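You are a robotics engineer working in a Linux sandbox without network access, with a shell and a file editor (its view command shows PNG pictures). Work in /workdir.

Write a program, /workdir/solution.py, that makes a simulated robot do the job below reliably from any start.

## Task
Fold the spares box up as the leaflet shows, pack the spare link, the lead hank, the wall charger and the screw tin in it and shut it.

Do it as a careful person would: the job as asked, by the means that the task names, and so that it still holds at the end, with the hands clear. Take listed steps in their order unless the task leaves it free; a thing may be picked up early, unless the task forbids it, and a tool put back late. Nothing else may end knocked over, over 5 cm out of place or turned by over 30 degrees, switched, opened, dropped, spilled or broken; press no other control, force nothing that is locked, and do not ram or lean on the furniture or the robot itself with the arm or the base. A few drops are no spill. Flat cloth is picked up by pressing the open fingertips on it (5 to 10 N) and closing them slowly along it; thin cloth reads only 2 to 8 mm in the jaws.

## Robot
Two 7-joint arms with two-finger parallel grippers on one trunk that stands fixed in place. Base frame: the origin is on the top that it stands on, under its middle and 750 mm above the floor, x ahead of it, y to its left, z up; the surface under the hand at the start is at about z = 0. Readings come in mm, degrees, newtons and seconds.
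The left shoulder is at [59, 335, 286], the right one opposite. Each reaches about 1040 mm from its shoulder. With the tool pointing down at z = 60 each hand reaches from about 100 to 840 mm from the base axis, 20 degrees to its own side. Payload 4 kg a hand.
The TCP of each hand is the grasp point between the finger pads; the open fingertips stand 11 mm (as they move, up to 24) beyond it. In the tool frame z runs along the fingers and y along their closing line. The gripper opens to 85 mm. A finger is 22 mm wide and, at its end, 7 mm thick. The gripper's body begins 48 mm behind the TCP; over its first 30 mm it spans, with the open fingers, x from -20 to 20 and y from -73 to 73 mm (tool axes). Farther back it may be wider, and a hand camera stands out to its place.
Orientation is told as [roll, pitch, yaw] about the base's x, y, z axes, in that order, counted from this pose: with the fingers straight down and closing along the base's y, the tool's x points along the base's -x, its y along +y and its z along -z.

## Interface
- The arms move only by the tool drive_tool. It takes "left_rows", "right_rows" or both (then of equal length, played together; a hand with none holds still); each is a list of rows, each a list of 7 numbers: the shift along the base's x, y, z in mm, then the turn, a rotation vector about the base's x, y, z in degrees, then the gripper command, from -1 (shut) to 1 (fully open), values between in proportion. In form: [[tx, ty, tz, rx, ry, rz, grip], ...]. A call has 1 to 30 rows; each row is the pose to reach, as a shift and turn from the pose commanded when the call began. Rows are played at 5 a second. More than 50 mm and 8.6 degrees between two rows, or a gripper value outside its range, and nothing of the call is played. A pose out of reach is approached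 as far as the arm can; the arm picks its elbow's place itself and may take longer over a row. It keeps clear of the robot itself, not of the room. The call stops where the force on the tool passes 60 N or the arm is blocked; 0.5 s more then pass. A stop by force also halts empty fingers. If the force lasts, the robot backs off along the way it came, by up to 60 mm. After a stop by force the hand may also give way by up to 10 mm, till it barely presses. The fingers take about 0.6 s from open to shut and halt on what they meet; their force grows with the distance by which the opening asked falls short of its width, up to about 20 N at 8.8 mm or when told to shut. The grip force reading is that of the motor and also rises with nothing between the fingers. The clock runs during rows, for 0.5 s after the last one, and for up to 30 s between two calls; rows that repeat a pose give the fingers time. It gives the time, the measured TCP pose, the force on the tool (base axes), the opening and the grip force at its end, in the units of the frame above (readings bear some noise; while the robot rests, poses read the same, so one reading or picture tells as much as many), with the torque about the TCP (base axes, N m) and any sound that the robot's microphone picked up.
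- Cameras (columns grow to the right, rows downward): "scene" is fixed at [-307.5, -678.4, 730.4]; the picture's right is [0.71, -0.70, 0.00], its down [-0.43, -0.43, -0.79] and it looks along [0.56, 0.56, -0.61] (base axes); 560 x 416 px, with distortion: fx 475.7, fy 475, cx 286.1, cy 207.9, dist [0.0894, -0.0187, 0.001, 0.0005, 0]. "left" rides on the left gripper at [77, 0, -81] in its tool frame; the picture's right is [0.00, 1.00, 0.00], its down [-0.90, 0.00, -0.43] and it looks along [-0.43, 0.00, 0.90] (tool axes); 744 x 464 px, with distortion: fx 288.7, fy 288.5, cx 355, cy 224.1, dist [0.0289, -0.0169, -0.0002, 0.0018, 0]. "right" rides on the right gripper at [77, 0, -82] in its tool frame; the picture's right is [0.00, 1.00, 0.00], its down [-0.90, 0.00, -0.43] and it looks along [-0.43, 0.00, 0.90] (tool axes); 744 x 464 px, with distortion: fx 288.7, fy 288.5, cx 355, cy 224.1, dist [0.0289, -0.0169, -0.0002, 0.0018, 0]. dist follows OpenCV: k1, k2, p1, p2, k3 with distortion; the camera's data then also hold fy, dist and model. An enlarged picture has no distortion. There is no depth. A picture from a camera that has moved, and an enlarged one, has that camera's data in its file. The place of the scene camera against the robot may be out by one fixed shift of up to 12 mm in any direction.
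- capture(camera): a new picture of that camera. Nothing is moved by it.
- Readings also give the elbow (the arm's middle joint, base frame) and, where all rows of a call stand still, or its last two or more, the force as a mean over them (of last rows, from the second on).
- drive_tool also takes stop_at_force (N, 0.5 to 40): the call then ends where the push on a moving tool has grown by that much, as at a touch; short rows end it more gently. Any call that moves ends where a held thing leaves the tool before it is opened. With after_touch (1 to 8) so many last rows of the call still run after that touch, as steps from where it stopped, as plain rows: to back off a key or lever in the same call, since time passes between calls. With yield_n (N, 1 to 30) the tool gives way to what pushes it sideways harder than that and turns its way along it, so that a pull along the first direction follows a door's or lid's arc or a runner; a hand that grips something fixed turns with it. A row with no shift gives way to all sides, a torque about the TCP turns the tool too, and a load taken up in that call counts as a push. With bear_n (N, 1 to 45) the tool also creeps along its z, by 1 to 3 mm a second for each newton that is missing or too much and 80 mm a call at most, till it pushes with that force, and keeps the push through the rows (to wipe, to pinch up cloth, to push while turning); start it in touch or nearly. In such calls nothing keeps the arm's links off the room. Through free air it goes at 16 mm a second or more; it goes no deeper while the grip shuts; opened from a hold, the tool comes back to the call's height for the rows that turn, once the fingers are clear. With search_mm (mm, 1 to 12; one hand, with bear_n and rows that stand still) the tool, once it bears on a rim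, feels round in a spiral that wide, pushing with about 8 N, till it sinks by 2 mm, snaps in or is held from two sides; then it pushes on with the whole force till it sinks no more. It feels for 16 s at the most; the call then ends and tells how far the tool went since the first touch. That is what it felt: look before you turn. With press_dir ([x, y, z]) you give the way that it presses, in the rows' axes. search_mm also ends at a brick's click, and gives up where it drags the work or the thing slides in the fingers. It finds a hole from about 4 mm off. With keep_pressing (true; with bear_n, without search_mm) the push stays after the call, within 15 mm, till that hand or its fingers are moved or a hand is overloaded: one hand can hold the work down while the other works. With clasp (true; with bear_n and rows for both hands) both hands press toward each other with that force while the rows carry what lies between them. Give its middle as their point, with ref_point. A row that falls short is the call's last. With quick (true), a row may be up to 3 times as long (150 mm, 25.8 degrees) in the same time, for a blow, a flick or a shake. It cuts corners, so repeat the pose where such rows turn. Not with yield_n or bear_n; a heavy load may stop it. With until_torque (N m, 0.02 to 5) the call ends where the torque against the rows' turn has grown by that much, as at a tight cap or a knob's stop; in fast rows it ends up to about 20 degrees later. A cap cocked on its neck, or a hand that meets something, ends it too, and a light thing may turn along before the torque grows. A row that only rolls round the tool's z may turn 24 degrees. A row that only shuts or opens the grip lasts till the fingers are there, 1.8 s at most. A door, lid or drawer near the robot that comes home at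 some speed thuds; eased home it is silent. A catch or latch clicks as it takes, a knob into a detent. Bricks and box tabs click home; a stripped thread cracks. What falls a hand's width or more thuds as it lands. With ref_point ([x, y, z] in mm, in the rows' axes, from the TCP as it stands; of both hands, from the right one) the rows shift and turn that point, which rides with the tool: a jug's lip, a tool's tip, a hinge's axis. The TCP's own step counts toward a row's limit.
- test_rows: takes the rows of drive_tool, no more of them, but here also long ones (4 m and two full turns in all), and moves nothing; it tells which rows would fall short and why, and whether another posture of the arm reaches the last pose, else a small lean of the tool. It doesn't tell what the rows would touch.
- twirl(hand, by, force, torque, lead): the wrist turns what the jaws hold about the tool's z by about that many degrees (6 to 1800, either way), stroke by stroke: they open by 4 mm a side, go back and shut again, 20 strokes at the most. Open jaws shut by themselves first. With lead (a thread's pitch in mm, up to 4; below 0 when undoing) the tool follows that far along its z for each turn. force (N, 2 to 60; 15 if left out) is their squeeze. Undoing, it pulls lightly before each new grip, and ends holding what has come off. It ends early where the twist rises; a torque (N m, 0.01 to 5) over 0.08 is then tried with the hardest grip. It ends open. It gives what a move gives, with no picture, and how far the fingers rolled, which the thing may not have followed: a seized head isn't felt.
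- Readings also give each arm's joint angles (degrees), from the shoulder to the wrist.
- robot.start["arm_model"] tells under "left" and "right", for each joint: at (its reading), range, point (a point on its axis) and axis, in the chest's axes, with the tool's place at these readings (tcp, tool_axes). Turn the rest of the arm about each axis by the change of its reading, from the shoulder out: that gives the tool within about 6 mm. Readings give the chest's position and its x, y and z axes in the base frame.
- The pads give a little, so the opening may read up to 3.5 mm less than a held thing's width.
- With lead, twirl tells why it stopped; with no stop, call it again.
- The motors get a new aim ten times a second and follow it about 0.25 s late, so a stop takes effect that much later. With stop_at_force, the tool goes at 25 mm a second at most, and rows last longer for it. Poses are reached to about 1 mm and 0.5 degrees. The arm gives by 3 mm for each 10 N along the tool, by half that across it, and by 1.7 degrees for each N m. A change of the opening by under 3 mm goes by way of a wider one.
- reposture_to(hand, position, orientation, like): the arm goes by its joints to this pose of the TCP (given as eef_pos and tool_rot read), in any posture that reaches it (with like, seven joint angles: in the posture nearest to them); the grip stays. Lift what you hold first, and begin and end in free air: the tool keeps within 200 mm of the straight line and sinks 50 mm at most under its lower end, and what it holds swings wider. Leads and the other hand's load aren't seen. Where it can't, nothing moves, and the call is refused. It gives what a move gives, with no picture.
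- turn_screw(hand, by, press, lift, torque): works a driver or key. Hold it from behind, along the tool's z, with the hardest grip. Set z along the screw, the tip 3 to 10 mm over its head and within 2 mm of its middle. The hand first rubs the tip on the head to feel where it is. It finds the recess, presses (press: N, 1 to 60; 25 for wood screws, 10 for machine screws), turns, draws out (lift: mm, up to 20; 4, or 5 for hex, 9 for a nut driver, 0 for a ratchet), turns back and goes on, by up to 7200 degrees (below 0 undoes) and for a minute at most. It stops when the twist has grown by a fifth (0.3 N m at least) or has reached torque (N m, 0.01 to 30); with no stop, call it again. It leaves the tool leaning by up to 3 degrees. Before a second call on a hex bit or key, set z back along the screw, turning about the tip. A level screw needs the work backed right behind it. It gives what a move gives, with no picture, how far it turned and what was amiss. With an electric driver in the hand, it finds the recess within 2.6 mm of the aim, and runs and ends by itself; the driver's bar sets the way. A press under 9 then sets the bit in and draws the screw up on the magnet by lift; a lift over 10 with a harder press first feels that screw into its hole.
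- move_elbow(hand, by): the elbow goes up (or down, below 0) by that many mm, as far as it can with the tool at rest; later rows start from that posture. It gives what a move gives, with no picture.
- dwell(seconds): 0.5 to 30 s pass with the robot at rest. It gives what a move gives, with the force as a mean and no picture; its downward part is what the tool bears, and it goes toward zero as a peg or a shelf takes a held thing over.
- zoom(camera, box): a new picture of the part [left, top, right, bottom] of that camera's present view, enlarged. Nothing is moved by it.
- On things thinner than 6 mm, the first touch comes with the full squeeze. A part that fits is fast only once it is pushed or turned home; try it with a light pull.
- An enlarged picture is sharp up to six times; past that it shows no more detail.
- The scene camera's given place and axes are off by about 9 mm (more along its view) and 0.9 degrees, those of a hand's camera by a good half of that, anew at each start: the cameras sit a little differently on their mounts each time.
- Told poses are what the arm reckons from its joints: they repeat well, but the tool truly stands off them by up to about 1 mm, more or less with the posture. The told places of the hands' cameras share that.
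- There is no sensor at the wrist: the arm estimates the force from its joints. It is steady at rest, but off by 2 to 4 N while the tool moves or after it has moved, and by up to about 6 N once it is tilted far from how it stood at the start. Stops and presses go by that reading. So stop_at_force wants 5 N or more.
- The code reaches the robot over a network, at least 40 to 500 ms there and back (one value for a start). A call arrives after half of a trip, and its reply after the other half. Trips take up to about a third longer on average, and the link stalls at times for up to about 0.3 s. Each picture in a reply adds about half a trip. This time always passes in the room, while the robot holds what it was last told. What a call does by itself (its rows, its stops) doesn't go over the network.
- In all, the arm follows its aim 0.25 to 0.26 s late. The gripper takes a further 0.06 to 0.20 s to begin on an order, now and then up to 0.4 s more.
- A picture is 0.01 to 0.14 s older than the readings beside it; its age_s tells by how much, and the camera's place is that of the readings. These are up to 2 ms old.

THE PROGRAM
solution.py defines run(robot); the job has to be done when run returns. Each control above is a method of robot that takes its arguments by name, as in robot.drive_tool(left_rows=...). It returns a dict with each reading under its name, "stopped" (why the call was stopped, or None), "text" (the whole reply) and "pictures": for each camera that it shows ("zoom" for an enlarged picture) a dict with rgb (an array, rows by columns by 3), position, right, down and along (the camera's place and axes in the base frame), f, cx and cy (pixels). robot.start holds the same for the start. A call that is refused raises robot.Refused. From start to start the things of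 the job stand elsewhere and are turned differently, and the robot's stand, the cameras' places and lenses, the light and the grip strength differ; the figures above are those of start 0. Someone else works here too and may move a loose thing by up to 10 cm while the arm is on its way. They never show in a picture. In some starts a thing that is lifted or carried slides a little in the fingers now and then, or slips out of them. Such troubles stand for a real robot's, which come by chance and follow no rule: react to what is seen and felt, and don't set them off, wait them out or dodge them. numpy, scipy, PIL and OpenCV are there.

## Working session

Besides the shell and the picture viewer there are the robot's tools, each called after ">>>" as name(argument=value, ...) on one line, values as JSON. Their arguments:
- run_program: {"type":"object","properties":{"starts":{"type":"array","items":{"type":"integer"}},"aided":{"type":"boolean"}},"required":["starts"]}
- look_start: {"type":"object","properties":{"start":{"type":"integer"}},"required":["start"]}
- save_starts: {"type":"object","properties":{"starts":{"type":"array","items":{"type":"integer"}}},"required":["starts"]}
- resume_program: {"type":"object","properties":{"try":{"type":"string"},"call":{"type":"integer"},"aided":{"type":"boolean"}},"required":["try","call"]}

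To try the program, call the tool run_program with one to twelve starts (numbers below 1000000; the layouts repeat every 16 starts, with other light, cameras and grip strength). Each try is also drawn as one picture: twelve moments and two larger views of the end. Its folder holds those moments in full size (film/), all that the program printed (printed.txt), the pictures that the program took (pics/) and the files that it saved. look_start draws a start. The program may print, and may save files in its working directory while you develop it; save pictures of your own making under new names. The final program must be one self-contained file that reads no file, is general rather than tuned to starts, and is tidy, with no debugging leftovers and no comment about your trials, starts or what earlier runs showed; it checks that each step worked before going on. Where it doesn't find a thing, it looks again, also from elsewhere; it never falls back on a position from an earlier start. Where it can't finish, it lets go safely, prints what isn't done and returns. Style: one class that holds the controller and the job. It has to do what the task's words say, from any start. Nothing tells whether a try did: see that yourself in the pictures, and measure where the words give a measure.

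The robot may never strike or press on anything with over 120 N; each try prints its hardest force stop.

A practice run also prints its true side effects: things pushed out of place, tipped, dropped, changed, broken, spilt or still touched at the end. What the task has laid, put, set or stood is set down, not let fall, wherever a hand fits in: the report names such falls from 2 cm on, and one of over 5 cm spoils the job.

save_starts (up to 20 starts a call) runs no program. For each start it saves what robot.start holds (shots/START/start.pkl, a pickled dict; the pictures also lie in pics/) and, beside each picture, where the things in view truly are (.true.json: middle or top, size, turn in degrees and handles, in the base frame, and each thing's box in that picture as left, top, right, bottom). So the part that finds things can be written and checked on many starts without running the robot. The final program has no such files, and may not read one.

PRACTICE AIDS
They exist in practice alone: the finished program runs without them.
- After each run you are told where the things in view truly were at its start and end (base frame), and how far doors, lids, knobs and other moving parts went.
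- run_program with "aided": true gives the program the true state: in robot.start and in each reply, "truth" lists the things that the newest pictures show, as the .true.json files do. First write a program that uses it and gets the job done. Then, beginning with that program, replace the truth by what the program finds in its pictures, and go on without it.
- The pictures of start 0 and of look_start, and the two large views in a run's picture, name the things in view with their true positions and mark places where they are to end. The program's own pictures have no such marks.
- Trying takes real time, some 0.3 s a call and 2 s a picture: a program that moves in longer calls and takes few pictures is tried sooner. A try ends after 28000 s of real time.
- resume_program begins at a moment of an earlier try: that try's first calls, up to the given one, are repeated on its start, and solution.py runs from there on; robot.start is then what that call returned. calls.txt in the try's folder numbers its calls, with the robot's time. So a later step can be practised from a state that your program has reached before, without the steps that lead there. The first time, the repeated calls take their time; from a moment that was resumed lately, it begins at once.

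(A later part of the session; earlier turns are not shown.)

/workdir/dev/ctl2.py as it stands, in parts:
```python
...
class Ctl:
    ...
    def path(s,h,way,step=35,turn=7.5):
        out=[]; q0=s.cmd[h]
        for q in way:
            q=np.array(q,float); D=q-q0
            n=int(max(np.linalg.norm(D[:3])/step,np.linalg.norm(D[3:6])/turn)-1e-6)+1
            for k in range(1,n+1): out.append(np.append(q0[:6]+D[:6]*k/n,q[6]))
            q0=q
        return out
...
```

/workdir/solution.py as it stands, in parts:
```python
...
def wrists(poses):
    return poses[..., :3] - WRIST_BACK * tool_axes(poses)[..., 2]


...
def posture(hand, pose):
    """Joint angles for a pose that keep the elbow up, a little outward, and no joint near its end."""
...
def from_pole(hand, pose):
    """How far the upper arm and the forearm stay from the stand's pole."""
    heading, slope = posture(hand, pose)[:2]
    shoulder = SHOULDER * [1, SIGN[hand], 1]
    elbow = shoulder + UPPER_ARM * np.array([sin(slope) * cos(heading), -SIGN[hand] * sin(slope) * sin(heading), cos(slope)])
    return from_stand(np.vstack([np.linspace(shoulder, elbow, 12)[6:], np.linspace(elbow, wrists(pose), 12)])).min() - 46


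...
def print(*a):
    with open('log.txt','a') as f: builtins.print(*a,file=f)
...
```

```bash
cd /workdir; grep -v "swing True" runs/074_start17/log.txt | sed -n '/== fold the left lid wing/,$p' | cut -c1-200 | head -34; grep -v "swing True" runs/074_start17/log.txt | sed -n '/== fold the .* side/,/== fold the .* ear/p' | cut -c1-200 | head -36
```

```text
== fold the left lid wing call 246
  cast left start [160.   97.7  30.4   0.    0.    4.8  60. ] hold [165.  -50.   27.1 135.    0.    0.    0. ] press None box [224.1  49.6  -2.3] cpu 0.2
 609 r p(165,-51,127) e(-0,-1,-0) F(-1,0,-1) w0 g32   >> 
 611 r p(165,-49,26) e(-0,1,6) F(-5,-2,16) w0 g30   >> 
 612 r p(165,-49,26) e(-0,1,12) F(-7,-5,28) w0 g30   >> 
 617 l p(159,97,31) e(-1,-1,0) F(1,1,-2) w60 g0   >> 
 620 l p(161,78,22) e(1,1,2) F(1,5,5) w61 g4   >> 
 622 l p(159,73,38) e(-1,0,0) F(3,-0,-4) w60 g0   >> 
 623 l p(160,104,26) e(-0,-0,0) F(1,-1,-1) w46 g0   >> 
 625 l p(160,72,43) e(-0,-1,0) F(2,0,-3) w46 g0   >> 
 628 l p(160,68,39) e(-0,0,0) F(1,1,-1) w46 g0   >> 
 630 l p(160,84,67) e(-0,-1,1) F(3,-0,-2) w46 g0   >> 
 632 l p(160,85,140) e(-0,0,0) F(-1,-1,1) w0 g32   >> 
 636 r p(165,-50,140) e(-0,-0,-0) F(1,1,-0) w0 g32   >> 
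  seen {'h1': 89.2, 'h2': 92.5, 'h3': 86.4, 'SL': 89.6, 'eLF': 89.5, 'eLB': 89.3, 'SR': 89.6, 'eRF': 89.5, 'eRB': 87.3}
  cast left start [160.   97.7  30.4   0.    0.    4.8  60. ] hold [165.  -50.   27.1 135.    0.    0.    0. ] press None box [224.1  49.6  -2.3] cpu 0.2
 674 r p(165,-50,127) e(-0,-0,0) F(-1,-1,1) w0 g32   >> 
 676 r p(165,-50,26) e(0,0,6) F(-3,-3,14) w0 g30   >> 
 677 r p(165,-50,26) e(-0,0,13) F(-6,-6,29) w0 g30   >> 
 682 l p(160,98,31) e(-0,0,0) F(1,-1,0) w60 g0   >> 
 685 l p(160,75,22) e(0,2,2) F(1,5,5) w61 g3   >> 
 687 l p(160,71,38) e(-0,-0,1) F(1,-0,-2) w60 g0   >> 
 688 l p(159,104,26) e(-1,-0,1) F(2,-0,-1) w46 g0   >> 
 691 l p(160,72,43) e(0,-0,1) F(2,1,-1) w46 g0   >> 
 693 l p(160,68,39) e(-0,-0,-0) F(2,0,-1) w46 g0   >> 
 695 l p(160,85,67) e(-0,0,1) F(3,-1,-2) w46 g0   >> 
 697 l p(159,85,140) e(-1,0,0) F(-0,0,-1) w0 g32   >> 
 702 r p(165,-50,139) e(0,-0,-1) F(-0,0,-2) w0 g32   >> 
  seen {'h1': 89.2, 'h2': 92.4, 'h3': 86.5, 'SL': 89.6, 'eLF': 89.5, 'eLB': 89.3, 'SR': 89.6, 'eRF': 89.5, 'eRB': 87.2}
  cast left start [160.   97.7  30.4   0.    0.    4.8  60. ] hold [165.  -50.   27.1 135.    0.    0.    0. ] press None box [224.6  49.5  -2.6] cpu 0.3
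 740 r p(165,-50,127) e(0,0,0) F(-0,1,1) w0 g32   >> 
 742 r p(164,-50,26) e(-1,-0,6) F(-3,-2,12) w0 g30   >> 
 743 r p(164,-50,26) e(-1,0,14) F(-6,-5,27) w0 g30   >> 
 748 l p(160,97,31) e(-0,-0,0) F(2,1,1) w60 g0   >> 
== fold the right side call 16
  cast right start [  20.  -112.1   30.4    0.     0.    -4.8   60. ] hold [-20.   50.   27.1   0.    0.    0.    0. ] press None box [194.4  44.4  -0.3] cpu 0.6
  76 l p(-20,50,127) e(0,-0,-0) F(2,-1,2) w0 g32   >> 
  78 l p(-20,50,25) e(-0,-0,5) F(1,3,17) w0 g30   >> 
  79 l p(-20,50,25) e(-0,-0,11) F(-0,3,32) w0 g29   >> 
  84 r p(20,-112,31) e(-0,-0,0) F(-0,-2,2) w60 g0   >> 
  87 r p(20,-104,20) e(-0,-11,0) F(5,-18,8) w63 g10   >> 
  89 r p(20,-94,44) e(-0,-9,-0) F(3,-14,6) w62 g8   >> SR=39
  90 r p(20,-119,26) e(-0,-0,0) F(-1,-1,0) w46 g0   >> SR=14
  93 r p(20,-79,53) e(-0,-3,-1) F(-1,-2,-1) w46 g1   >> SR=85
  96 r p(19,-47,34) e(-1,-3,8) F(-3,-9,21) w48 g8   >> SR=161 eRB=-79 eRF=-79
  98 r p(20,-89,79) e(-0,-0,1) F(-1,-1,0) w46 g0   >> SR=84 eRB=-38 eRF=-37
 100 r p(20,-89,140) e(-0,0,0) F(-1,-1,0) w0 g28   >> 
 105 l p(-20,49,140) e(0,0,0) F(2,-1,-1) w0 g32   >> 
  seen {'SR': 83.5, 'eRF': -37.4, 'eRB': -37.4}
== fold the left side call 37
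  move box [194.4  44.6  -0.3] -> [212.  65.  -8.]
 116 l p(35,-100,136) e(-0,0,-1) F(1,1,-1) w36 g0   >> 
 118 l p(35,-100,35) e(-0,0,-1) F(2,-0,2) w36 g0   >> 
 119 l p(35,-96,36) e(-0,-0,-0) F(1,-1,0) w3 g34   >> SR=90 box[194.9  42.7  -0.3]
 121 l p(39,-79,36) e(0,0,-0) F(-1,-0,1) w3 g35   >>  box[212.8  63.4  -8.1]
 122 l p(35,-100,36) e(-0,0,-1) F(0,2,-0) w36 g0   >> SR=84
 125 l p(35,-100,140) e(-0,0,-0) F(1,1,-2) w0 g32   >> 
  cast left start [ 45.  112.1  30.4   0.    0.    4.8  60. ] hold [  0.  -50.   27.1   0.    0.    0.    0. ] press None box [212.8  63.4  -8.1] cpu 1.4
 135 r p(-0,-50,127) e(-0,0,-1) F(-1,-1,1) w0 g28   >> 
 138 r p(-0,-50,26) e(-0,-0,6) F(-2,-4,18) w0 g30   >> 
 138 r p(-0,-50,26) e(-0,-0,12) F(-3,-7,32) w0 g30   >> 
 144 l p(45,112,30) e(0,0,0) F(3,0,-0) w60 g0   >> 
 148 l p(45,102,20) e(-0,10,-0) F(8,25,-1) w63 g12   >>  box[212.   61.4  -8.3]
 150 l p(45,91,47) e(-0,6,3) F(3,16,7) w62 g10   >> SL=48
 151 l p(45,118,26) e(-0,-0,0) F(2,1,1) w46 g0   >> SL=21
 154 l p(44,79,53) e(-1,2,-2) F(3,5,-2) w47 g2   >> SL=87
 156 l p(44,48,33) e(-1,4,6) F(-0,9,20) w48 g7   >> SL=160 eLB=-75 eLF=-75
 158 l p(45,90,80) e(-0,0,1) F(0,1,-4) w46 g0   >> SL=81 eLB=-36 eLF=-36
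 160 l p(45,89,140) e(-0,-0,0) F(0,0,-1) w0 g32   >> 
 165 r p(0,-48,140) e(-0,-1,-0) F(-1,0,-1) w0 g28   >> 
```

```bash
cd /workdir; sed -n '/== pack the wall charger/,/== pack the screw/p' runs/074_start21/log.txt | grep -v "^[a-z_ ]*: \|joints allow"| cut -c1-210 | uniq | head -50; grep -v "swing True" runs/074_start28/log.txt | sed -n '/== pack the screw/,/== fold/p' | grep -v "^[a-z_ ]*: \|joints allow"| cut -c1-200 | head -24;  grep -v "swing True" runs/074_start18/log.txt | sed -n '/== pack the spare/,/== pack the lead/p' | grep -v "^[a-z_ ]*: \|joints allow"| cut -c1-200 | head -24
```

```text
== pack the wall charger call 368
  carry wall charger [  10. -181.  -79.] ('left', array([  10. , -181. ,   28.8,  101. ,    0. ,    0. ,   34. ]), array([143.3, -25.7,  30.8,  93.6,   0. ,   0. ,  34. ])) cpu 0.3
 826 r swing True [ 210. -190.  330.   -0.] -> [ 300. -300.  350.  -30.    0.   -0.] dt 2.7 e [ 0.4 -0.3 -0.1  0.1 -0.1 -0. ] dq [ 1. -0.  1.  0.  0. -0.  0.]
REFUSED reposture_to it found no way there; nothing moved
 826 l swing False [210. 190. 330.   0.] -> [  10. -181.  140.  101.    0.    0.] dt 0.0 e [ 200.4  371.   190.1 -101.    12.    -0. ] dq [-51. -46.  22.  23. -25.  29. 180.]
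REFUSED reposture_to it found no way there; nothing moved
 826 l swing False [210. 190. 330.   0.] -> [  10. -181.  140.  101.    0.    0.] dt 0.0 e [ 200.4  371.   190.1 -101.    12.    -0. ] dq [-51. -46.  22.  23. -25.  29. 180.]
 828 l swing True [210. 190. 330.   0.] -> [210. 190. 340.   0.  12.   0.] dt 1.0 e [ 0.2 -0.2  0.   0.   0.  -0. ] dq [-4.  0. -3. -0. -0.  0.  1.]
REFUSED reposture_to it found no way there; nothing moved
 828 l swing False [210. 190. 340.   0.] -> [  10. -181.  140.  101.    0.    0.] dt 0.0 e [ 200.2  370.8  200.  -101.    12.    -0. ] dq [-51. -46.  22.  21. -25.  31. 180.]
REFUSED reposture_to it found no way there; nothing moved
 828 l swing False [210. 190. 340.   0.] -> [  10. -181.  140.  101.    0.    0.] dt 0.0 e [ 200.2  370.8  200.  -101.    12.    -0. ] dq [-51. -46.  22.  21. -25.  31. 180.]
REFUSED reposture_to it found no way there; nothing moved
 828 l swing False [210. 190. 340.   0.] -> [  10. -181.  140.  101.    0.    0.] dt 0.0 e [ 200.2  370.8  200.  -101.    12.    -0. ] dq [-51. -46.  22.  21. -25.  31. 180.]
REFUSED reposture_to it found no way there; nothing moved
 828 l swing False [210. 190. 340.   0.] -> [  10. -181.  140.  101.    0.    0.] dt 0.0 e [ 200.2  370.8  200.  -101.    12.    -0. ] dq [-51. -46.  22.  21. -25.  31. 180.]
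 829 l swing True [210. 190. 340.   0.] -> [250. 110. 340.   0.  12.   0.] dt 1.5 e [ 0.  -1.2 -0.6 -0.   0.1 -0.2] dq [-7.  1. -8. -0.  1.  0. -1.]
 836 l swing True [250. 110. 340.   0.] -> [250. 110. 140. 101.   0.   0.] dt 7.0 e [ 0.1  0.4 -0.1  0.   0.  -0.2] dq [ 1.  1.  1. -1.  0.  0.  0.]
REFUSED reposture_to it found no way there; nothing moved
 836 l swing False [250. 110. 140. 101.] -> [  10. -181.  140.  101.    0.    0.] dt 0.0 e [240.1 291.4  -0.1   0.    0.   -0.2] dq [-57. -23.  -6.  41.  -5. -19.  47.]
REFUSED reposture_to it found no way there; nothing moved
 836 l swing False [250. 110. 140. 101.] -> [  10. -181.  140.  101.    0.    0.] dt 0.0 e [240.1 291.4  -0.1   0.    0.   -0.2] dq [-57. -23.  -6.  41.  -5. -19.  47.]
 838 l swing True [250. 110. 140. 101.] -> [250. 110. 240. 101.   0.   0.] dt 2.3 e [-0.3 -0.4  0.2 -0.1  0.  -0.2] dq [-4.  0. -4. -0.  0.  0. -0.]
REFUSED reposture_to it found no way there; nothing moved
 838 l swing False [250. 110. 240. 101.] -> [  10. -181.  140.  101.    0.    0.] dt 0.0 e [239.7 290.6 100.2  -0.1   0.   -0.2] dq [-36. -36.  21.  30. -18.   2.  61.]
REFUSED reposture_to it found no way there; nothing moved
 838 l swing False [250. 110. 240. 101.] -> [  10. -181.  140.  101.    0.    0.] dt 0.0 e [239.7 290.6 100.2  -0.1   0.   -0.2] dq [-36. -36.  21.  30. -18.   2.  61.]
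REFUSED reposture_to it found no way there; nothing moved
 838 l swing False [250. 110. 240. 101.] -> [  10. -181.  140.  101.    0.    0.] dt 0.0 e [239.7 290.6 100.2  -0.1   0.   -0.2] dq [-36. -36.  21.  30. -18.   2.  61.]
 840 l swing True [250. 110. 240. 101.] -> [250. 110. 340. 101.   0.   0.] dt 2.0 e [ 0.  -0.2  0.3  0.  -0.1 -0. ] dq [-5.  0. -5. -0. -0.  0.  0.]
REFUSED reposture_to it found no way there; nothing moved
 840 l swing False [250. 110. 340. 101.] -> [  10. -181.  140.  101.    0.    0.] dt 0.0 e [240.  290.8 200.3   0.   -0.1  -0. ] dq [-37. -41.  20.  16. -18.  21.  62.]
While trying to pack the wall charger: the left hand has no free way.
 847 l swing True [250. 110. 340. 101.] -> [210. 190. 330.   0.  12.   0.] dt 6.7 e [ 0.2  0.1  0.3  0.1 -0.   0. ] dq [ 4. -0.  4.  0.  0. -0. -0.]
 849 r swing True [ 300. -300.  350.  -30.] -> [ 210. -190.  330.   -0.   12.   -0.] dt 1.9 e [-0.4  0.5 -0.1  0.2 -0.1  0.1] dq [-2.  0. -2. -0.  0.  0.  0.]
  carry wall charger [  10. -181.  -79.] ('left', array([  13.8, -175.4,   33.7,  101. ,    9.5,   14.1,   34. ]), array([147.8, -20.6,  35.7,  93.6,  11.2,  12.7,  34. ])) cpu 0.3
 851 l swing True [210. 190. 330.   0.] -> [250. 110. 330.   0.  12.   0.] dt 2.0 e [-0.2 -0.3 -0.1  0.1  0.  -0.1] dq [-0.  0. -0. -0.  0.  0.  0.]
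 856 l swing True [250. 110. 330.   0.] -> [250.  110.  140.  101.    9.5  14.1] dt 5.1 e [ 0.2 -0.2  0.3  0.2  0.1 -0. ] dq [ 1.  1.  2. -1. -0.  0.  1.]
 860 l swing True [250. 110. 140. 101.] -> [  13.8 -175.4  140.   101.     9.5   14.1] dt 4.5 e [ 0.3 -0.1 -0.2  0.  -0.1  0.2] dq [ 0.  1.  0. -1.  0. -0.  0.]
 862 l p(-152,-193,120) e(-1,0,-0) F(-1,-1,1) w50 g0   >> 
 863 l p(-152,-193,120) e(-0,0,-0) F(-1,-1,1) w50 g0   >> 
 864 l p(-152,-194,60) e(-1,-0,-0) F(-3,-1,1) w50 g0   >> 
 865 l p(-152,-193,33) e(-0,0,-0) F(-2,0,1) w50 g0   >> 
 867 l p(-152,-193,33) e(-0,1,-0) F(-3,0,1) w36 g34   >> 
 870 l p(-8,-47,82) e(0,1,-0) F(-2,-1,-0) w36 g33   >> 
 871 l p(-8,-47,60) e(0,0,0) F(-1,-3,1) w36 g34   >> 
 872 l p(-9,-47,36) e(-0,0,1) F(-2,1,3) w36 g34   >> 
 873 l p(-9,-47,36) e(-0,0,-0) F(-1,-0,-0) w48 g0   >> 
 876 l p(-9,-47,140) e(-0,0,0) F(-2,-0,1) w0 g27   >> 
 884 l swing True [147.8 -20.6 140.   93.6] -> [210. 190. 330.   0.  12.   0.] dt 7.7 e [ 0.6  0.2 -0.2  0.1 -0.   0.1] dq [-2.  0. -1. -0. -0.  0.  1.]
== pack the screw tin call 368
  carry screw tin [ 179. -256.  -93.] ('left', array([ 179.2, -252. ,   28.3,   87. ,    0.5,   10. ,   35. ]), array([141.3,  31.3,  30.3,  93.3,  -0.6,  10. ,  35. ])) cpu 1.6
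 820 l p(9,-279,120) e(0,-0,0) F(-0,-0,2) w52 g0   >> 
 821 l p(9,-279,120) e(0,0,-0) F(-0,0,2) w52 g0   >> 
 822 l p(8,-279,55) e(-0,-0,0) F(0,-0,1) w52 g0   >> 
 824 l p(9,-279,28) e(0,-0,-0) F(-1,-0,2) w52 g0   >> 
 826 l p(9,-279,28) e(0,-0,-0) F(-0,0,2) w0 g32   >> 
 827 l p(9,-279,28) e(0,-0,-0) F(-0,0,1) w51 g0   >> 
While trying to pack the screw tin: the hand has missed the screw tin.
 829 l p(9,-279,28) e(0,0,0) F(-0,0,2) w62 g0   >> 
 830 l p(9,-279,140) e(0,0,0) F(-2,-1,2) w62 g0   >> 
  carry screw tin [ 210. -311. -103.] ('left', array([ 207.1, -308.3,   28.3,  137. ,   -7.3,    6.8,   35. ]), array([141.3,  31.3,  30.3,  93.3,  -0.6,  10. ,  35. ])) cpu 1.0
 860 l p(33,-337,120) e(0,-0,-0) F(-1,2,-1) w52 g0   >> 
 861 l p(33,-337,120) e(0,-0,-0) F(-1,2,-0) w52 g0   >> 
 862 l p(33,-337,54) e(-0,0,-0) F(-1,-0,1) w52 g0   >> 
 864 l p(33,-337,28) e(-0,-0,-0) F(-1,-0,0) w52 g0   >> 
 866 l p(33,-337,28) e(0,-0,0) F(-1,-0,0) w35 g44   >> 
 869 l p(-13,6,77) e(-0,0,0) F(1,-1,2) w35 g44   >> 
 870 l p(-13,6,54) e(-0,-0,-0) F(-1,1,2) w35 g44   >> 
 872 l p(-13,7,32) e(-0,1,1) F(-3,2,6) w35 g44   >> 
 874 l p(-13,7,32) e(-0,1,1) F(-1,1,2) w46 g0   >> 
 876 l p(-13,6,140) e(0,-0,0) F(-1,1,2) w0 g35   >> 
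== fold the back wall call 406
== pack the spare link call 285
  carry spare link [ 208. -196.  178.] ('left', array([ 208. , -196. ,   28.3,  178. ,    0. ,    0. ,   19. ]), array([162.8,  -0.3,  30.3,  94.2,   0. ,   0. ,  19. ])) cpu 0.4
 775 l p(66,-224,120) e(0,-0,0) F(-0,1,-1) w35 g0   >> 
 776 l p(66,-223,120) e(0,0,0) F(1,1,-2) w35 g0   >> 
 777 l p(66,-224,55) e(0,-0,0) F(1,-1,-1) w35 g0   >> 
 778 l p(66,-223,28) e(0,0,-0) F(0,-1,-1) w35 g0   >> 
 780 l p(66,-223,28) e(0,0,-0) F(-0,-1,-2) w19 g40   >> 
 783 l p(48,-106,76) e(0,0,0) F(2,-0,-1) w0 g32 stopped in row 11 (left hand): the held thing left the tool; the comma  >> 
While trying to pack the spare link: the hand has lost what it held.
stopped in row 11 (left hand): the held thing left the tool; the commanded pose is now the measured one
 784 l p(47,-106,140) e(-1,-0,0) F(2,-2,-2) w0 g32   >> 
  carry spare link [ 196. -152.  159.] ('left', array([ 196. , -152. ,   28.3,  159. ,    0. ,    0. ,   19. ]), array([162.8,  -0.3,  30.3,  94.2,   0. ,   0. ,  19. ])) cpu 0.4
 814 l p(57,-179,119) e(0,0,-1) F(1,0,-0) w35 g0   >> 
 815 l p(57,-179,120) e(0,0,-0) F(1,-1,-2) w35 g0   >> 
 816 l p(57,-179,54) e(-0,0,-0) F(1,0,-1) w35 g0   >> 
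 817 l p(57,-179,28) e(-0,-0,-0) F(0,0,-2) w35 g0   >> 
 819 l p(57,-179,28) e(-0,-0,-0) F(1,0,0) w19 g40   >> 
 822 l p(36,-25,76) e(1,0,0) F(1,-1,-3) w19 g40   >> 
 823 l p(35,-24,54) e(-0,1,-0) F(1,3,-1) w19 g40   >> 
 824 l p(35,-25,31) e(-0,-0,1) F(1,-1,-1) w19 g40   >> 
 826 l p(35,-25,30) e(-0,-0,-0) F(-0,-0,0) w29 g0   >> 
 828 l p(35,-25,140) e(-0,0,0) F(0,1,-2) w0 g31   >> 
== pack the lead hank call 322
```

```bash
cd /workdir; cat > /tmp/ref.py <<'E'
import sys,glob,re; sys.path.insert(0,'/workdir')
from solution import *
import builtins; print=builtins.print
np.set_printoptions(suppress=True,precision=0,linewidth=200)
seen={}
for f in sorted(glob.glob('runs/06[3-9]_*/log.txt')+glob.glob('runs/07*/log.txt')):
    for l in open(f):
        m=re.match(r'\s*\d+ ([lr]) swing (\w+) \[(.*?)\] -> \[(.*?)\]',l)
        if not m: continue
        h='left' if m[1]=='l' else 'right'; p=np.array(m[4].split(),float); p=np.append(p,0)
        k=(h,tuple(np.round(p/3))); seen.setdefault(k,[h,p,0,0,f[5:17]]); seen[k][2+(m[2]=='False')]+=1
rows=[]
for h,p,ok,no,f in seen.values():
    fp=from_pole(h,p)
    if fp<60 or no: rows.append((fp,h,p,ok,no,f))
for fp,h,p,ok,no,f in sorted(rows,key=lambda r:r[0]):
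    if p[0]<110 or (no and not ok): print('%.0f'%fp,h[0],p[:6],'ok',ok,'no',no,f,'wrist',wrists(p),'q',posture(h,p))
E
python3 /tmp/ref.py | head -70
```

```text
6 l [  17. -250.  240.  178.  -26.    1.] ok 4 no 0 066_start10/ wrist [-119. -246.  518.] q [  98.   46.  -21.   58.   39.   90. -117.]
8 l [  17. -250.  140.  178.  -26.    1.] ok 0 no 16 066_start10/ wrist [-119. -246.  418.] q [  98.   51.  -20.   67.   41.   78. -124.]
28 l [  27. -208.  140.  114.   -8.   18.] ok 3 no 0 063_start0/l wrist [ -16. -111.  431.] q [ 82.  34. -27. 102.  44.  39. -70.]
38 r [  28. -225.  140.  -65.  -11.   24.] ok 1 no 0 074_start28/ wrist [ -30. -102.  418.] q [ 84.  15. -33. 139.   9.  55.  -9.]
39 r [ 84.  73. 164. -87.  -7. -16.] ok 1 no 0 065_start6/l wrist [ 45. -14. 459.] q [ 64.  17. -36. 124.  38.  32. -35.]
39 r [ 84.  74. 164. -87.  -7. -16.] ok 1 no 0 065_start6/l wrist [ 46. -13. 459.] q [ 63.  18. -36. 123.  38.  32. -35.]
41 l [  22. -246.  140.  178.  -12.   12.] ok 0 no 10 067_start10/ wrist [ -39. -179.  436.] q [  87.   40.  -24.   87.   38.   53. -125.]
41 l [  22. -246.  140.   -2.  -12.   12.] ok 0 no 8 067_start10/ wrist [ -39. -179.  436.] q [ 87.  40. -24.  87.  38.  53.  55.]
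54 l [ 49.  94. 165.   4.  -6.  -0.] ok 3 no 0 066_start14/ wrist [ 17.  92. 473.] q [100.   4.   0. 134.   8.  44.  69.]
55 l [ 49.  95. 165.   4.  -6.  -0.] ok 2 no 0 067_start10/ wrist [ 16.  93. 473.] q [100.   4.   0. 134.   8.  44.  70.]
73 l [  10. -181.  140.  101.    0.    0.] ok 0 no 12 074_start21/ wrist [  10. -181.  450.] q [ 81.  39. -25.  87.  18.  58. -31.]
113 l [170. 200. 140.   4.  -6.  -0.] ok 0 no 6 067_start10/ wrist [136. 199. 448.] q [ 60.  -4.   0. 149.  10.  32. 108.]
123 l [ 238. -280.  140.   78.   -2.  -10.] ok 0 no 10 065_start3/l wrist [ 226. -333.  445.] q [ 71.  63. -18.  35.  19.  93.  20.]
```

```bash
cd /workdir; ls; wc -l src/*; cat src/a_head.py
```

```text
__pycache__
dev
fake.py
lg.sh
mk.sh
mk2.sh
mon.py
off.py
pics
runs
shots
sm.sh
solution.py
src
src_bak1
src_bak2
src_bak3
src_bak4
src_bak5
start0
  273 src/a_head.py
   48 src/b_model.py
  384 src/c_ctl.py
  232 src/d_ops.py
  114 src/e_things.py
  117 src/g_job.py
    9 src/t1.py
   11 src/t2.py
    7 src/t3.py
    7 src/t4.py
   26 src/t5.py
    8 src/t6.py
   14 src/t7.py
   16 src/t8.py
   10 src/t9.py
  139 src/z_dev.py
 1415 total
"""Fold the spares box from its flat blank, pack it and shut it.

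Lengths are in mm, angles in degrees. The box frame has its origin under the middle of the
floor, u toward the lid and v to the left of that; a box pose is (x, y, direction of u).
A hand pose is (x, y, z, yaw, lean_x, lean_y, opening), where the lean tells how far the wrist
tilts toward x and y.
"""
import itertools
from collections import namedtuple

import cv2
import numpy as np
from scipy.optimize import least_squares
from scipy.spatial.transform import Rotation

HANDS = SIDES = ('left', 'right')
SIGN = {'left': 1, 'right': -1}
OTHER = {'left': 'right', 'right': 'left'}
TOOL_DOWN = np.diag([-1.0, 1.0, -1.0])
SHOULDER = np.array([60.0, 330.0, 286.0])   # the left one; the right arm mirrors the left in all
UPPER_ARM, FOREARM = 421.0, 314.5
WRIST_BACK = 309.5          # from the TCP to the middle of the wrist
JOINT_LIMITS = np.array([175, 126, 175, 180, 175, 117, 175])
REACH = (248, 715)          # how near to its shoulder and how far from it the wrist can be
YAW_RANGE = (12, 343)       # of the left hand, counted from the way that its arm points
STIFFNESS = 3.0             # N for each mm that the hand is kept from going down
FINGER = 22                 # its width
TRAVEL_Z = 140
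HOME = (210, 190, 330, 0, 12, 0, 0)     # where the left hand waits and looks at the box; the right one mirrors it
PARKS = (HOME, (300, 300, 350, 30, 0, 0, 0), (300, 400, 400, 55, 0, 0, 0))   # farther out of the other's way

# The blank: where its creases lie and how wide its panels are.
CARD = 3.0
END = 66.6                  # floor middle to the front and back creases
SIDE = 96.45                # floor middle to the side creases
EAR = 63.2                  # floor middle to the ear creases
WALL = 38.0
LID = 123.0
WING, WING_WIDTH = 92.0, 28.0
FLAP_WIDTH = 29.6
FRONT_WIDTH = 79.7          # front wall, wall top and inner wall together
RIM = 41.0                  # height of the finished walls

# The things to pack, in their order: size, and pose in the box.
THINGS = {
    'spare link': ((109, 19, 16), (35, -25, 90)),
    'lead hank': ((92, 33, 22), (1.5, 53, 0)),
    'wall charger': ((44, 34, 22), (-13, -52, 90)),
    'screw tin': ((35, 35, 18), (-13, 2, 90)),
}
CARRY_Z = 48                # the underside of a carried thing just clears the walls

# A piece of two-handed work, in the box frame: ways to do it (each a cost and a list of strokes),
# poses in which the other hand may hold the box down, balls that the moving card sweeps through,
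# and what follows the strokes: poses in which the other hand may press the tabs home, or more
# strokes for each hand that both make together.
Work = namedtuple('Work', 'ways holds swept presses together alone', defaults=((), None, {}, 0))


class Trouble(Exception):
    """A step could not be done as meant."""


class Slipped(Trouble):
    """What the hand carried has left it."""


def sin(a):
    return np.sin(np.radians(a))


def cos(a):
    return np.cos(np.radians(a))


def wrap(a, period=360):
    return (a + period / 2) % period - period / 2


def turn(vector):
    """Matrix of a rotation vector, or matrices of many."""
    return Rotation.from_rotvec(np.radians(vector)).as_matrix()


def spin(points, a):
    """Plane points turned about the origin."""
    return np.asarray(points, float) @ np.array([[cos(a), sin(a)], [-sin(a), cos(a)]])


def to_base(points, frame):
    """Points (plane or spatial) of a frame (x, y, angle) in the base frame."""
    points = np.array(points, float)
    points[..., :2] = spin(points[..., :2], frame[2]) + frame[:2]
    return points


def from_base(points, frame):
    return spin(np.asarray(points, float)[..., :2] - frame[:2], -frame[2])


def tool_axes(poses):
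    poses = np.asarray(poses, float)
    zero = np.zeros(poses.shape[:-1])
    lean = turn(np.stack([-poses[..., 5], poses[..., 4], zero], -1))
    return lean @ turn(np.stack([zero, zero, poses[..., 3]], -1)) @ TOOL_DOWN


def yaw_and_lean(axes):
    up = -axes[:, 2]
    lean = np.degrees(np.arccos(np.clip(up[2], -1, 1))) * up[:2] / max(np.linalg.norm(up[:2]), 1e-9)
    level = turn([lean[1], -lean[0], 0]) @ axes @ TOOL_DOWN
    return np.array([np.degrees(np.arctan2(level[1, 0], level[0, 0])), *lean])


def tip_length(opening):
    """How far the fingertips stand beyond the TCP."""
    return np.sqrt(57.5 ** 2 - (opening / 2 - 5.6) ** 2) - 33.1


def tip_pose(tip, yaw, lean=(0, 0), opening=0, pad=(0, 0)):
    """The pose with the middle of the fingertips at tip, or the pad that lies toward pad."""
    pose = np.array([0, 0, 0, yaw, *lean, opening], float)
    axes = tool_axes(pose)
    offset = np.sign(axes[:2, 1] @ pad) * opening / 2
    pose[:3] = np.asarray(tip) - axes @ [0, offset, tip_length(opening)]
    return pose


def holds_at(spots, yaws=range(0, 360, 45), leans=(0, -8, 8, -16, 16)):
    """Poses with the shut fingertips on any of the spots."""
    return np.array([tip_pose(spot, yaw, lean) for spot in spots for yaw in yaws
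                     for lean in itertools.product(leans, (0, -8, 8, -16, 16))])


def placed(hand, poses, frame):
    """Poses of a frame in the base frame, their yaw wound into the hand's range."""
    poses = to_base(poses, frame)
    poses[..., 4:6] = spin(poses[..., 4:6], frame[2])
    middle = SIGN[hand] * (np.mean(YAW_RANGE) - 55)
    poses[..., 3] = middle + wrap(poses[..., 3] + frame[2] - middle)
    return poses


def changed(pose, **values):
    pose = np.array(pose, float)
    for name, value in values.items():
        pose[('x', 'y', 'z', 'yaw', 'lean_x', 'lean_y', 'opening').index(name)] = value
    return pose


def in_steps(start, poses, step=35.0):
    """Rows along the poses, none too long or too sharply turned."""
    rows = []
    for pose in np.asarray(poses, float):
        change = pose - start
        count = int(max(np.linalg.norm(change[:3]) / step, np.linalg.norm(change[3:6]) / 7.5) - 1e-6) + 1
        rows += [np.append(start[:6] + change[:6] * k / count, pose[6]) for k in range(1, count + 1)]
        start = pose
    return np.array(rows)


def hand_balls(poses, axes=None):
    """Balls (x, y, z, radius) that enclose the hand, its camera and the wrist at each pose."""
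    poses = np.atleast_2d(np.asarray(poses, float))
    axes = tool_axes(poses) if axes is None else axes
    opening = poses[:, 6]
    share, tip = opening / 85, tip_length(opening)
    balls = [(0, 0, -105, 40), (0, 0, -145, 46), (0, 0, -190, 47), (0, 0, -235, 47), (0, 0, -280, 48),
             (0, 0, -320, 52), (-40, 0, -85, 22), (-40, 0, -108, 22), (80, 0, -93, 24), (52, 0, -108, 12)]
    for side in (1, -1):
        balls += [(0, side * (opening / 2 + 4), tip - 11, 11), (0, side * (opening / 2 + 4), tip - 30, 12),
                  (0, side * 15, -65, 25), (55, side * 25, -160, 28),
                  (0, side * (20 + 42 * share), -22 - 18 * share, 15),
                  (0, side * (36 + 26 * share), -42 - 19 * share, 15),
                  (0, side * (52 + 10 * share), -62 - 20 * share, 15)]
    balls = np.stack([np.stack(np.broadcast_arrays(*ball, opening)[:4], -1) for ball in balls], 1)
    balls[..., :3] = poses[:, None, :3] + np.einsum('nij,nkj->nki', axes, balls[..., :3])
    return balls


def gaps(balls, others):
    """For each set of balls, its least distance from any of the others."""
    others = others.reshape(-1, 4)
    flat = balls.reshape(-1, 4)
    square = (flat[:, :3] ** 2).sum(1)[:, None] + (others[:, :3] ** 2).sum(1) - 2 * flat[:, :3] @ others[:, :3].T
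    apart = (np.sqrt(np.maximum(square, 0)) - others[:, 3]).min(1) - flat[:, 3]
    return apart.reshape(balls.shape[:-1]).min(-1)


def wrists(poses):
    return poses[..., :3] - WRIST_BACK * tool_axes(poses)[..., 2]


def arm_line(hand, poses):
    """From the shoulder to the wrist, for the right arm mirrored."""
    return wrists(poses) * [1, SIGN[hand], 1] - SHOULDER


def posture(hand, pose):
    """Joint angles for a pose that keep the elbow up, a little outward, and no joint near its end."""
    line = arm_line(hand, pose)
    span = np.linalg.norm(line)
    bend = np.degrees(np.arccos(np.clip((span ** 2 - UPPER_ARM ** 2 - FOREARM ** 2) / (2 * UPPER_ARM * FOREARM), -1, 1)))
    slope = np.degrees(np.arccos(line[2] / span) - np.arctan2(FOREARM * sin(bend), UPPER_ARM + FOREARM * cos(bend)))
    heading = np.degrees(np.arctan2(line[1], line[0]))
    tool = tool_axes(pose * [1, 1, 1, SIGN[hand], 1, SIGN[hand], 1]) @ turn([0, 0, 180])
    options = []
    for swivel in np.array([4, 10, 16, 22, 30, 40]) * np.clip(slope / 25 - 0.3, 0, 1):
        upper = turn(-swivel * line / span) @ turn([0, 0, heading]) @ turn([0, slope, 0])
        shoulder = Rotation.from_matrix(upper).as_euler('ZYZ', degrees=True) * [-1, 1, 1] if swivel else (-heading, slope, 0)
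        wrist = Rotation.from_matrix((upper @ turn([0, bend, 0])).T @ tool).as_euler('ZYZ', degrees=True)
        for wrist in (wrist, wrap(wrist * [1, -1, 1] + [180, 0, 180])):
            joints = np.array([*shoulder, bend, *wrist])
            margin = min((JOINT_LIMITS - np.abs(joints)).min(), 30)
            options.append((margin - 0.5 * abs(swivel - 16) - 0.15 * abs(joints[4]), joints))
    return max(options, key=lambda option: option[0])[1]


def swing_balls(hand, start, goal, joints):
    """Balls that enclose hand and forearm while the joints go from one pose's angles to another's."""
    joints = np.linspace(*joints, 24)
    mirror = np.array([1, SIGN[hand], 1])
    upper = Rotation.from_euler('ZYZ', joints[:, :3] * [-1, 1, 1], degrees=True)
    fore = upper * Rotation.from_euler('Y', joints[:, 3:4], degrees=True)
    axes = (fore * Rotation.from_euler('ZYZ', joints[:, 4:] + [0, 0, 180], degrees=True)).as_matrix() * np.outer(mirror, mirror)
    elbow = (SHOULDER + upper.apply([0, 0, UPPER_ARM])) * mirror
    wrist = elbow + fore.apply([0, 0, FOREARM]) * mirror
    poses = np.linspace(start, goal, len(joints))
    tcp = wrist + WRIST_BACK * axes[:, :, 2]
    error = np.linspace(start[:3] - tcp[0], goal[:3] - tcp[-1], len(joints))     # the links are a little offset
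    poses[:, :3] = tcp + error
    forearm = np.linspace(elbow, wrist + error, 7, axis=1)
    return np.concatenate([hand_balls(poses, axes), np.insert(forearm, 3, 46, axis=2)], axis=1)


def from_pole(hand, pose):
    """How far the upper arm and the forearm stay from the stand's pole."""
    heading, slope = posture(hand, pose)[:2]
    shoulder = SHOULDER * [1, SIGN[hand], 1]
    elbow = shoulder + UPPER_ARM * np.array([sin(slope) * cos(heading), -SIGN[hand] * sin(slope) * sin(heading), cos(slope)])
    return from_stand(np.vstack([np.linspace(shoulder, elbow, 12)[6:], np.linspace(elbow, wrists(pose), 12)])).min() - 46


def from_stand(points):
    """How far points lie from the robot's stand: its foot, bracket and leaning pole, and the arms' bases."""
    x, y, z = np.moveaxis(points[..., :3], -1, 0)
    return np.min([np.hypot(np.maximum(np.hypot(x, y) - 40, 0), np.maximum(z - 90, 0)),
                   np.linalg.norm(np.maximum([np.abs(x + 10) - 78, np.abs(y) - 18, np.abs(z - 96) - 6], 0), axis=0),
                   np.hypot(x + np.maximum(z - 105, 0) / 6, y) - 20,
                   np.hypot(np.hypot(x - SHOULDER[0], np.abs(y) - SHOULDER[1]), np.maximum(z - 300, 0)) - 52], axis=0)


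def outside(points, frame, size):
    """How far plane points lie outside a rectangle about a frame's origin (below 0 inside)."""
    over = np.abs(from_base(points, frame)) - np.asarray(size[:2]) / 2
    return np.linalg.norm(np.maximum(over, 0), axis=-1) + np.minimum(over.max(-1), 0)


def along_outline(corners, step):
    """Points along a closed outline."""
    corners = np.asarray(corners, float)
    return np.vstack([np.linspace(a, b, int(np.linalg.norm(b - a) / step) + 1, endpoint=False)
                      for a, b in zip(corners, np.roll(corners, -1, 0))])


def mirrored(half):
    return [*half, *[(u, -v) for u, v in half[::-1]]]


def thing_balls(name, pose, bottom=0):
    length, width, height = THINGS[name][0]
    along = np.linspace(-1, 1, 2 + length // 25) * (length - width) / 2
    return np.array([(*to_base([u, 0], pose), bottom + height / 2, width / 2 + 2) for u in along])
```

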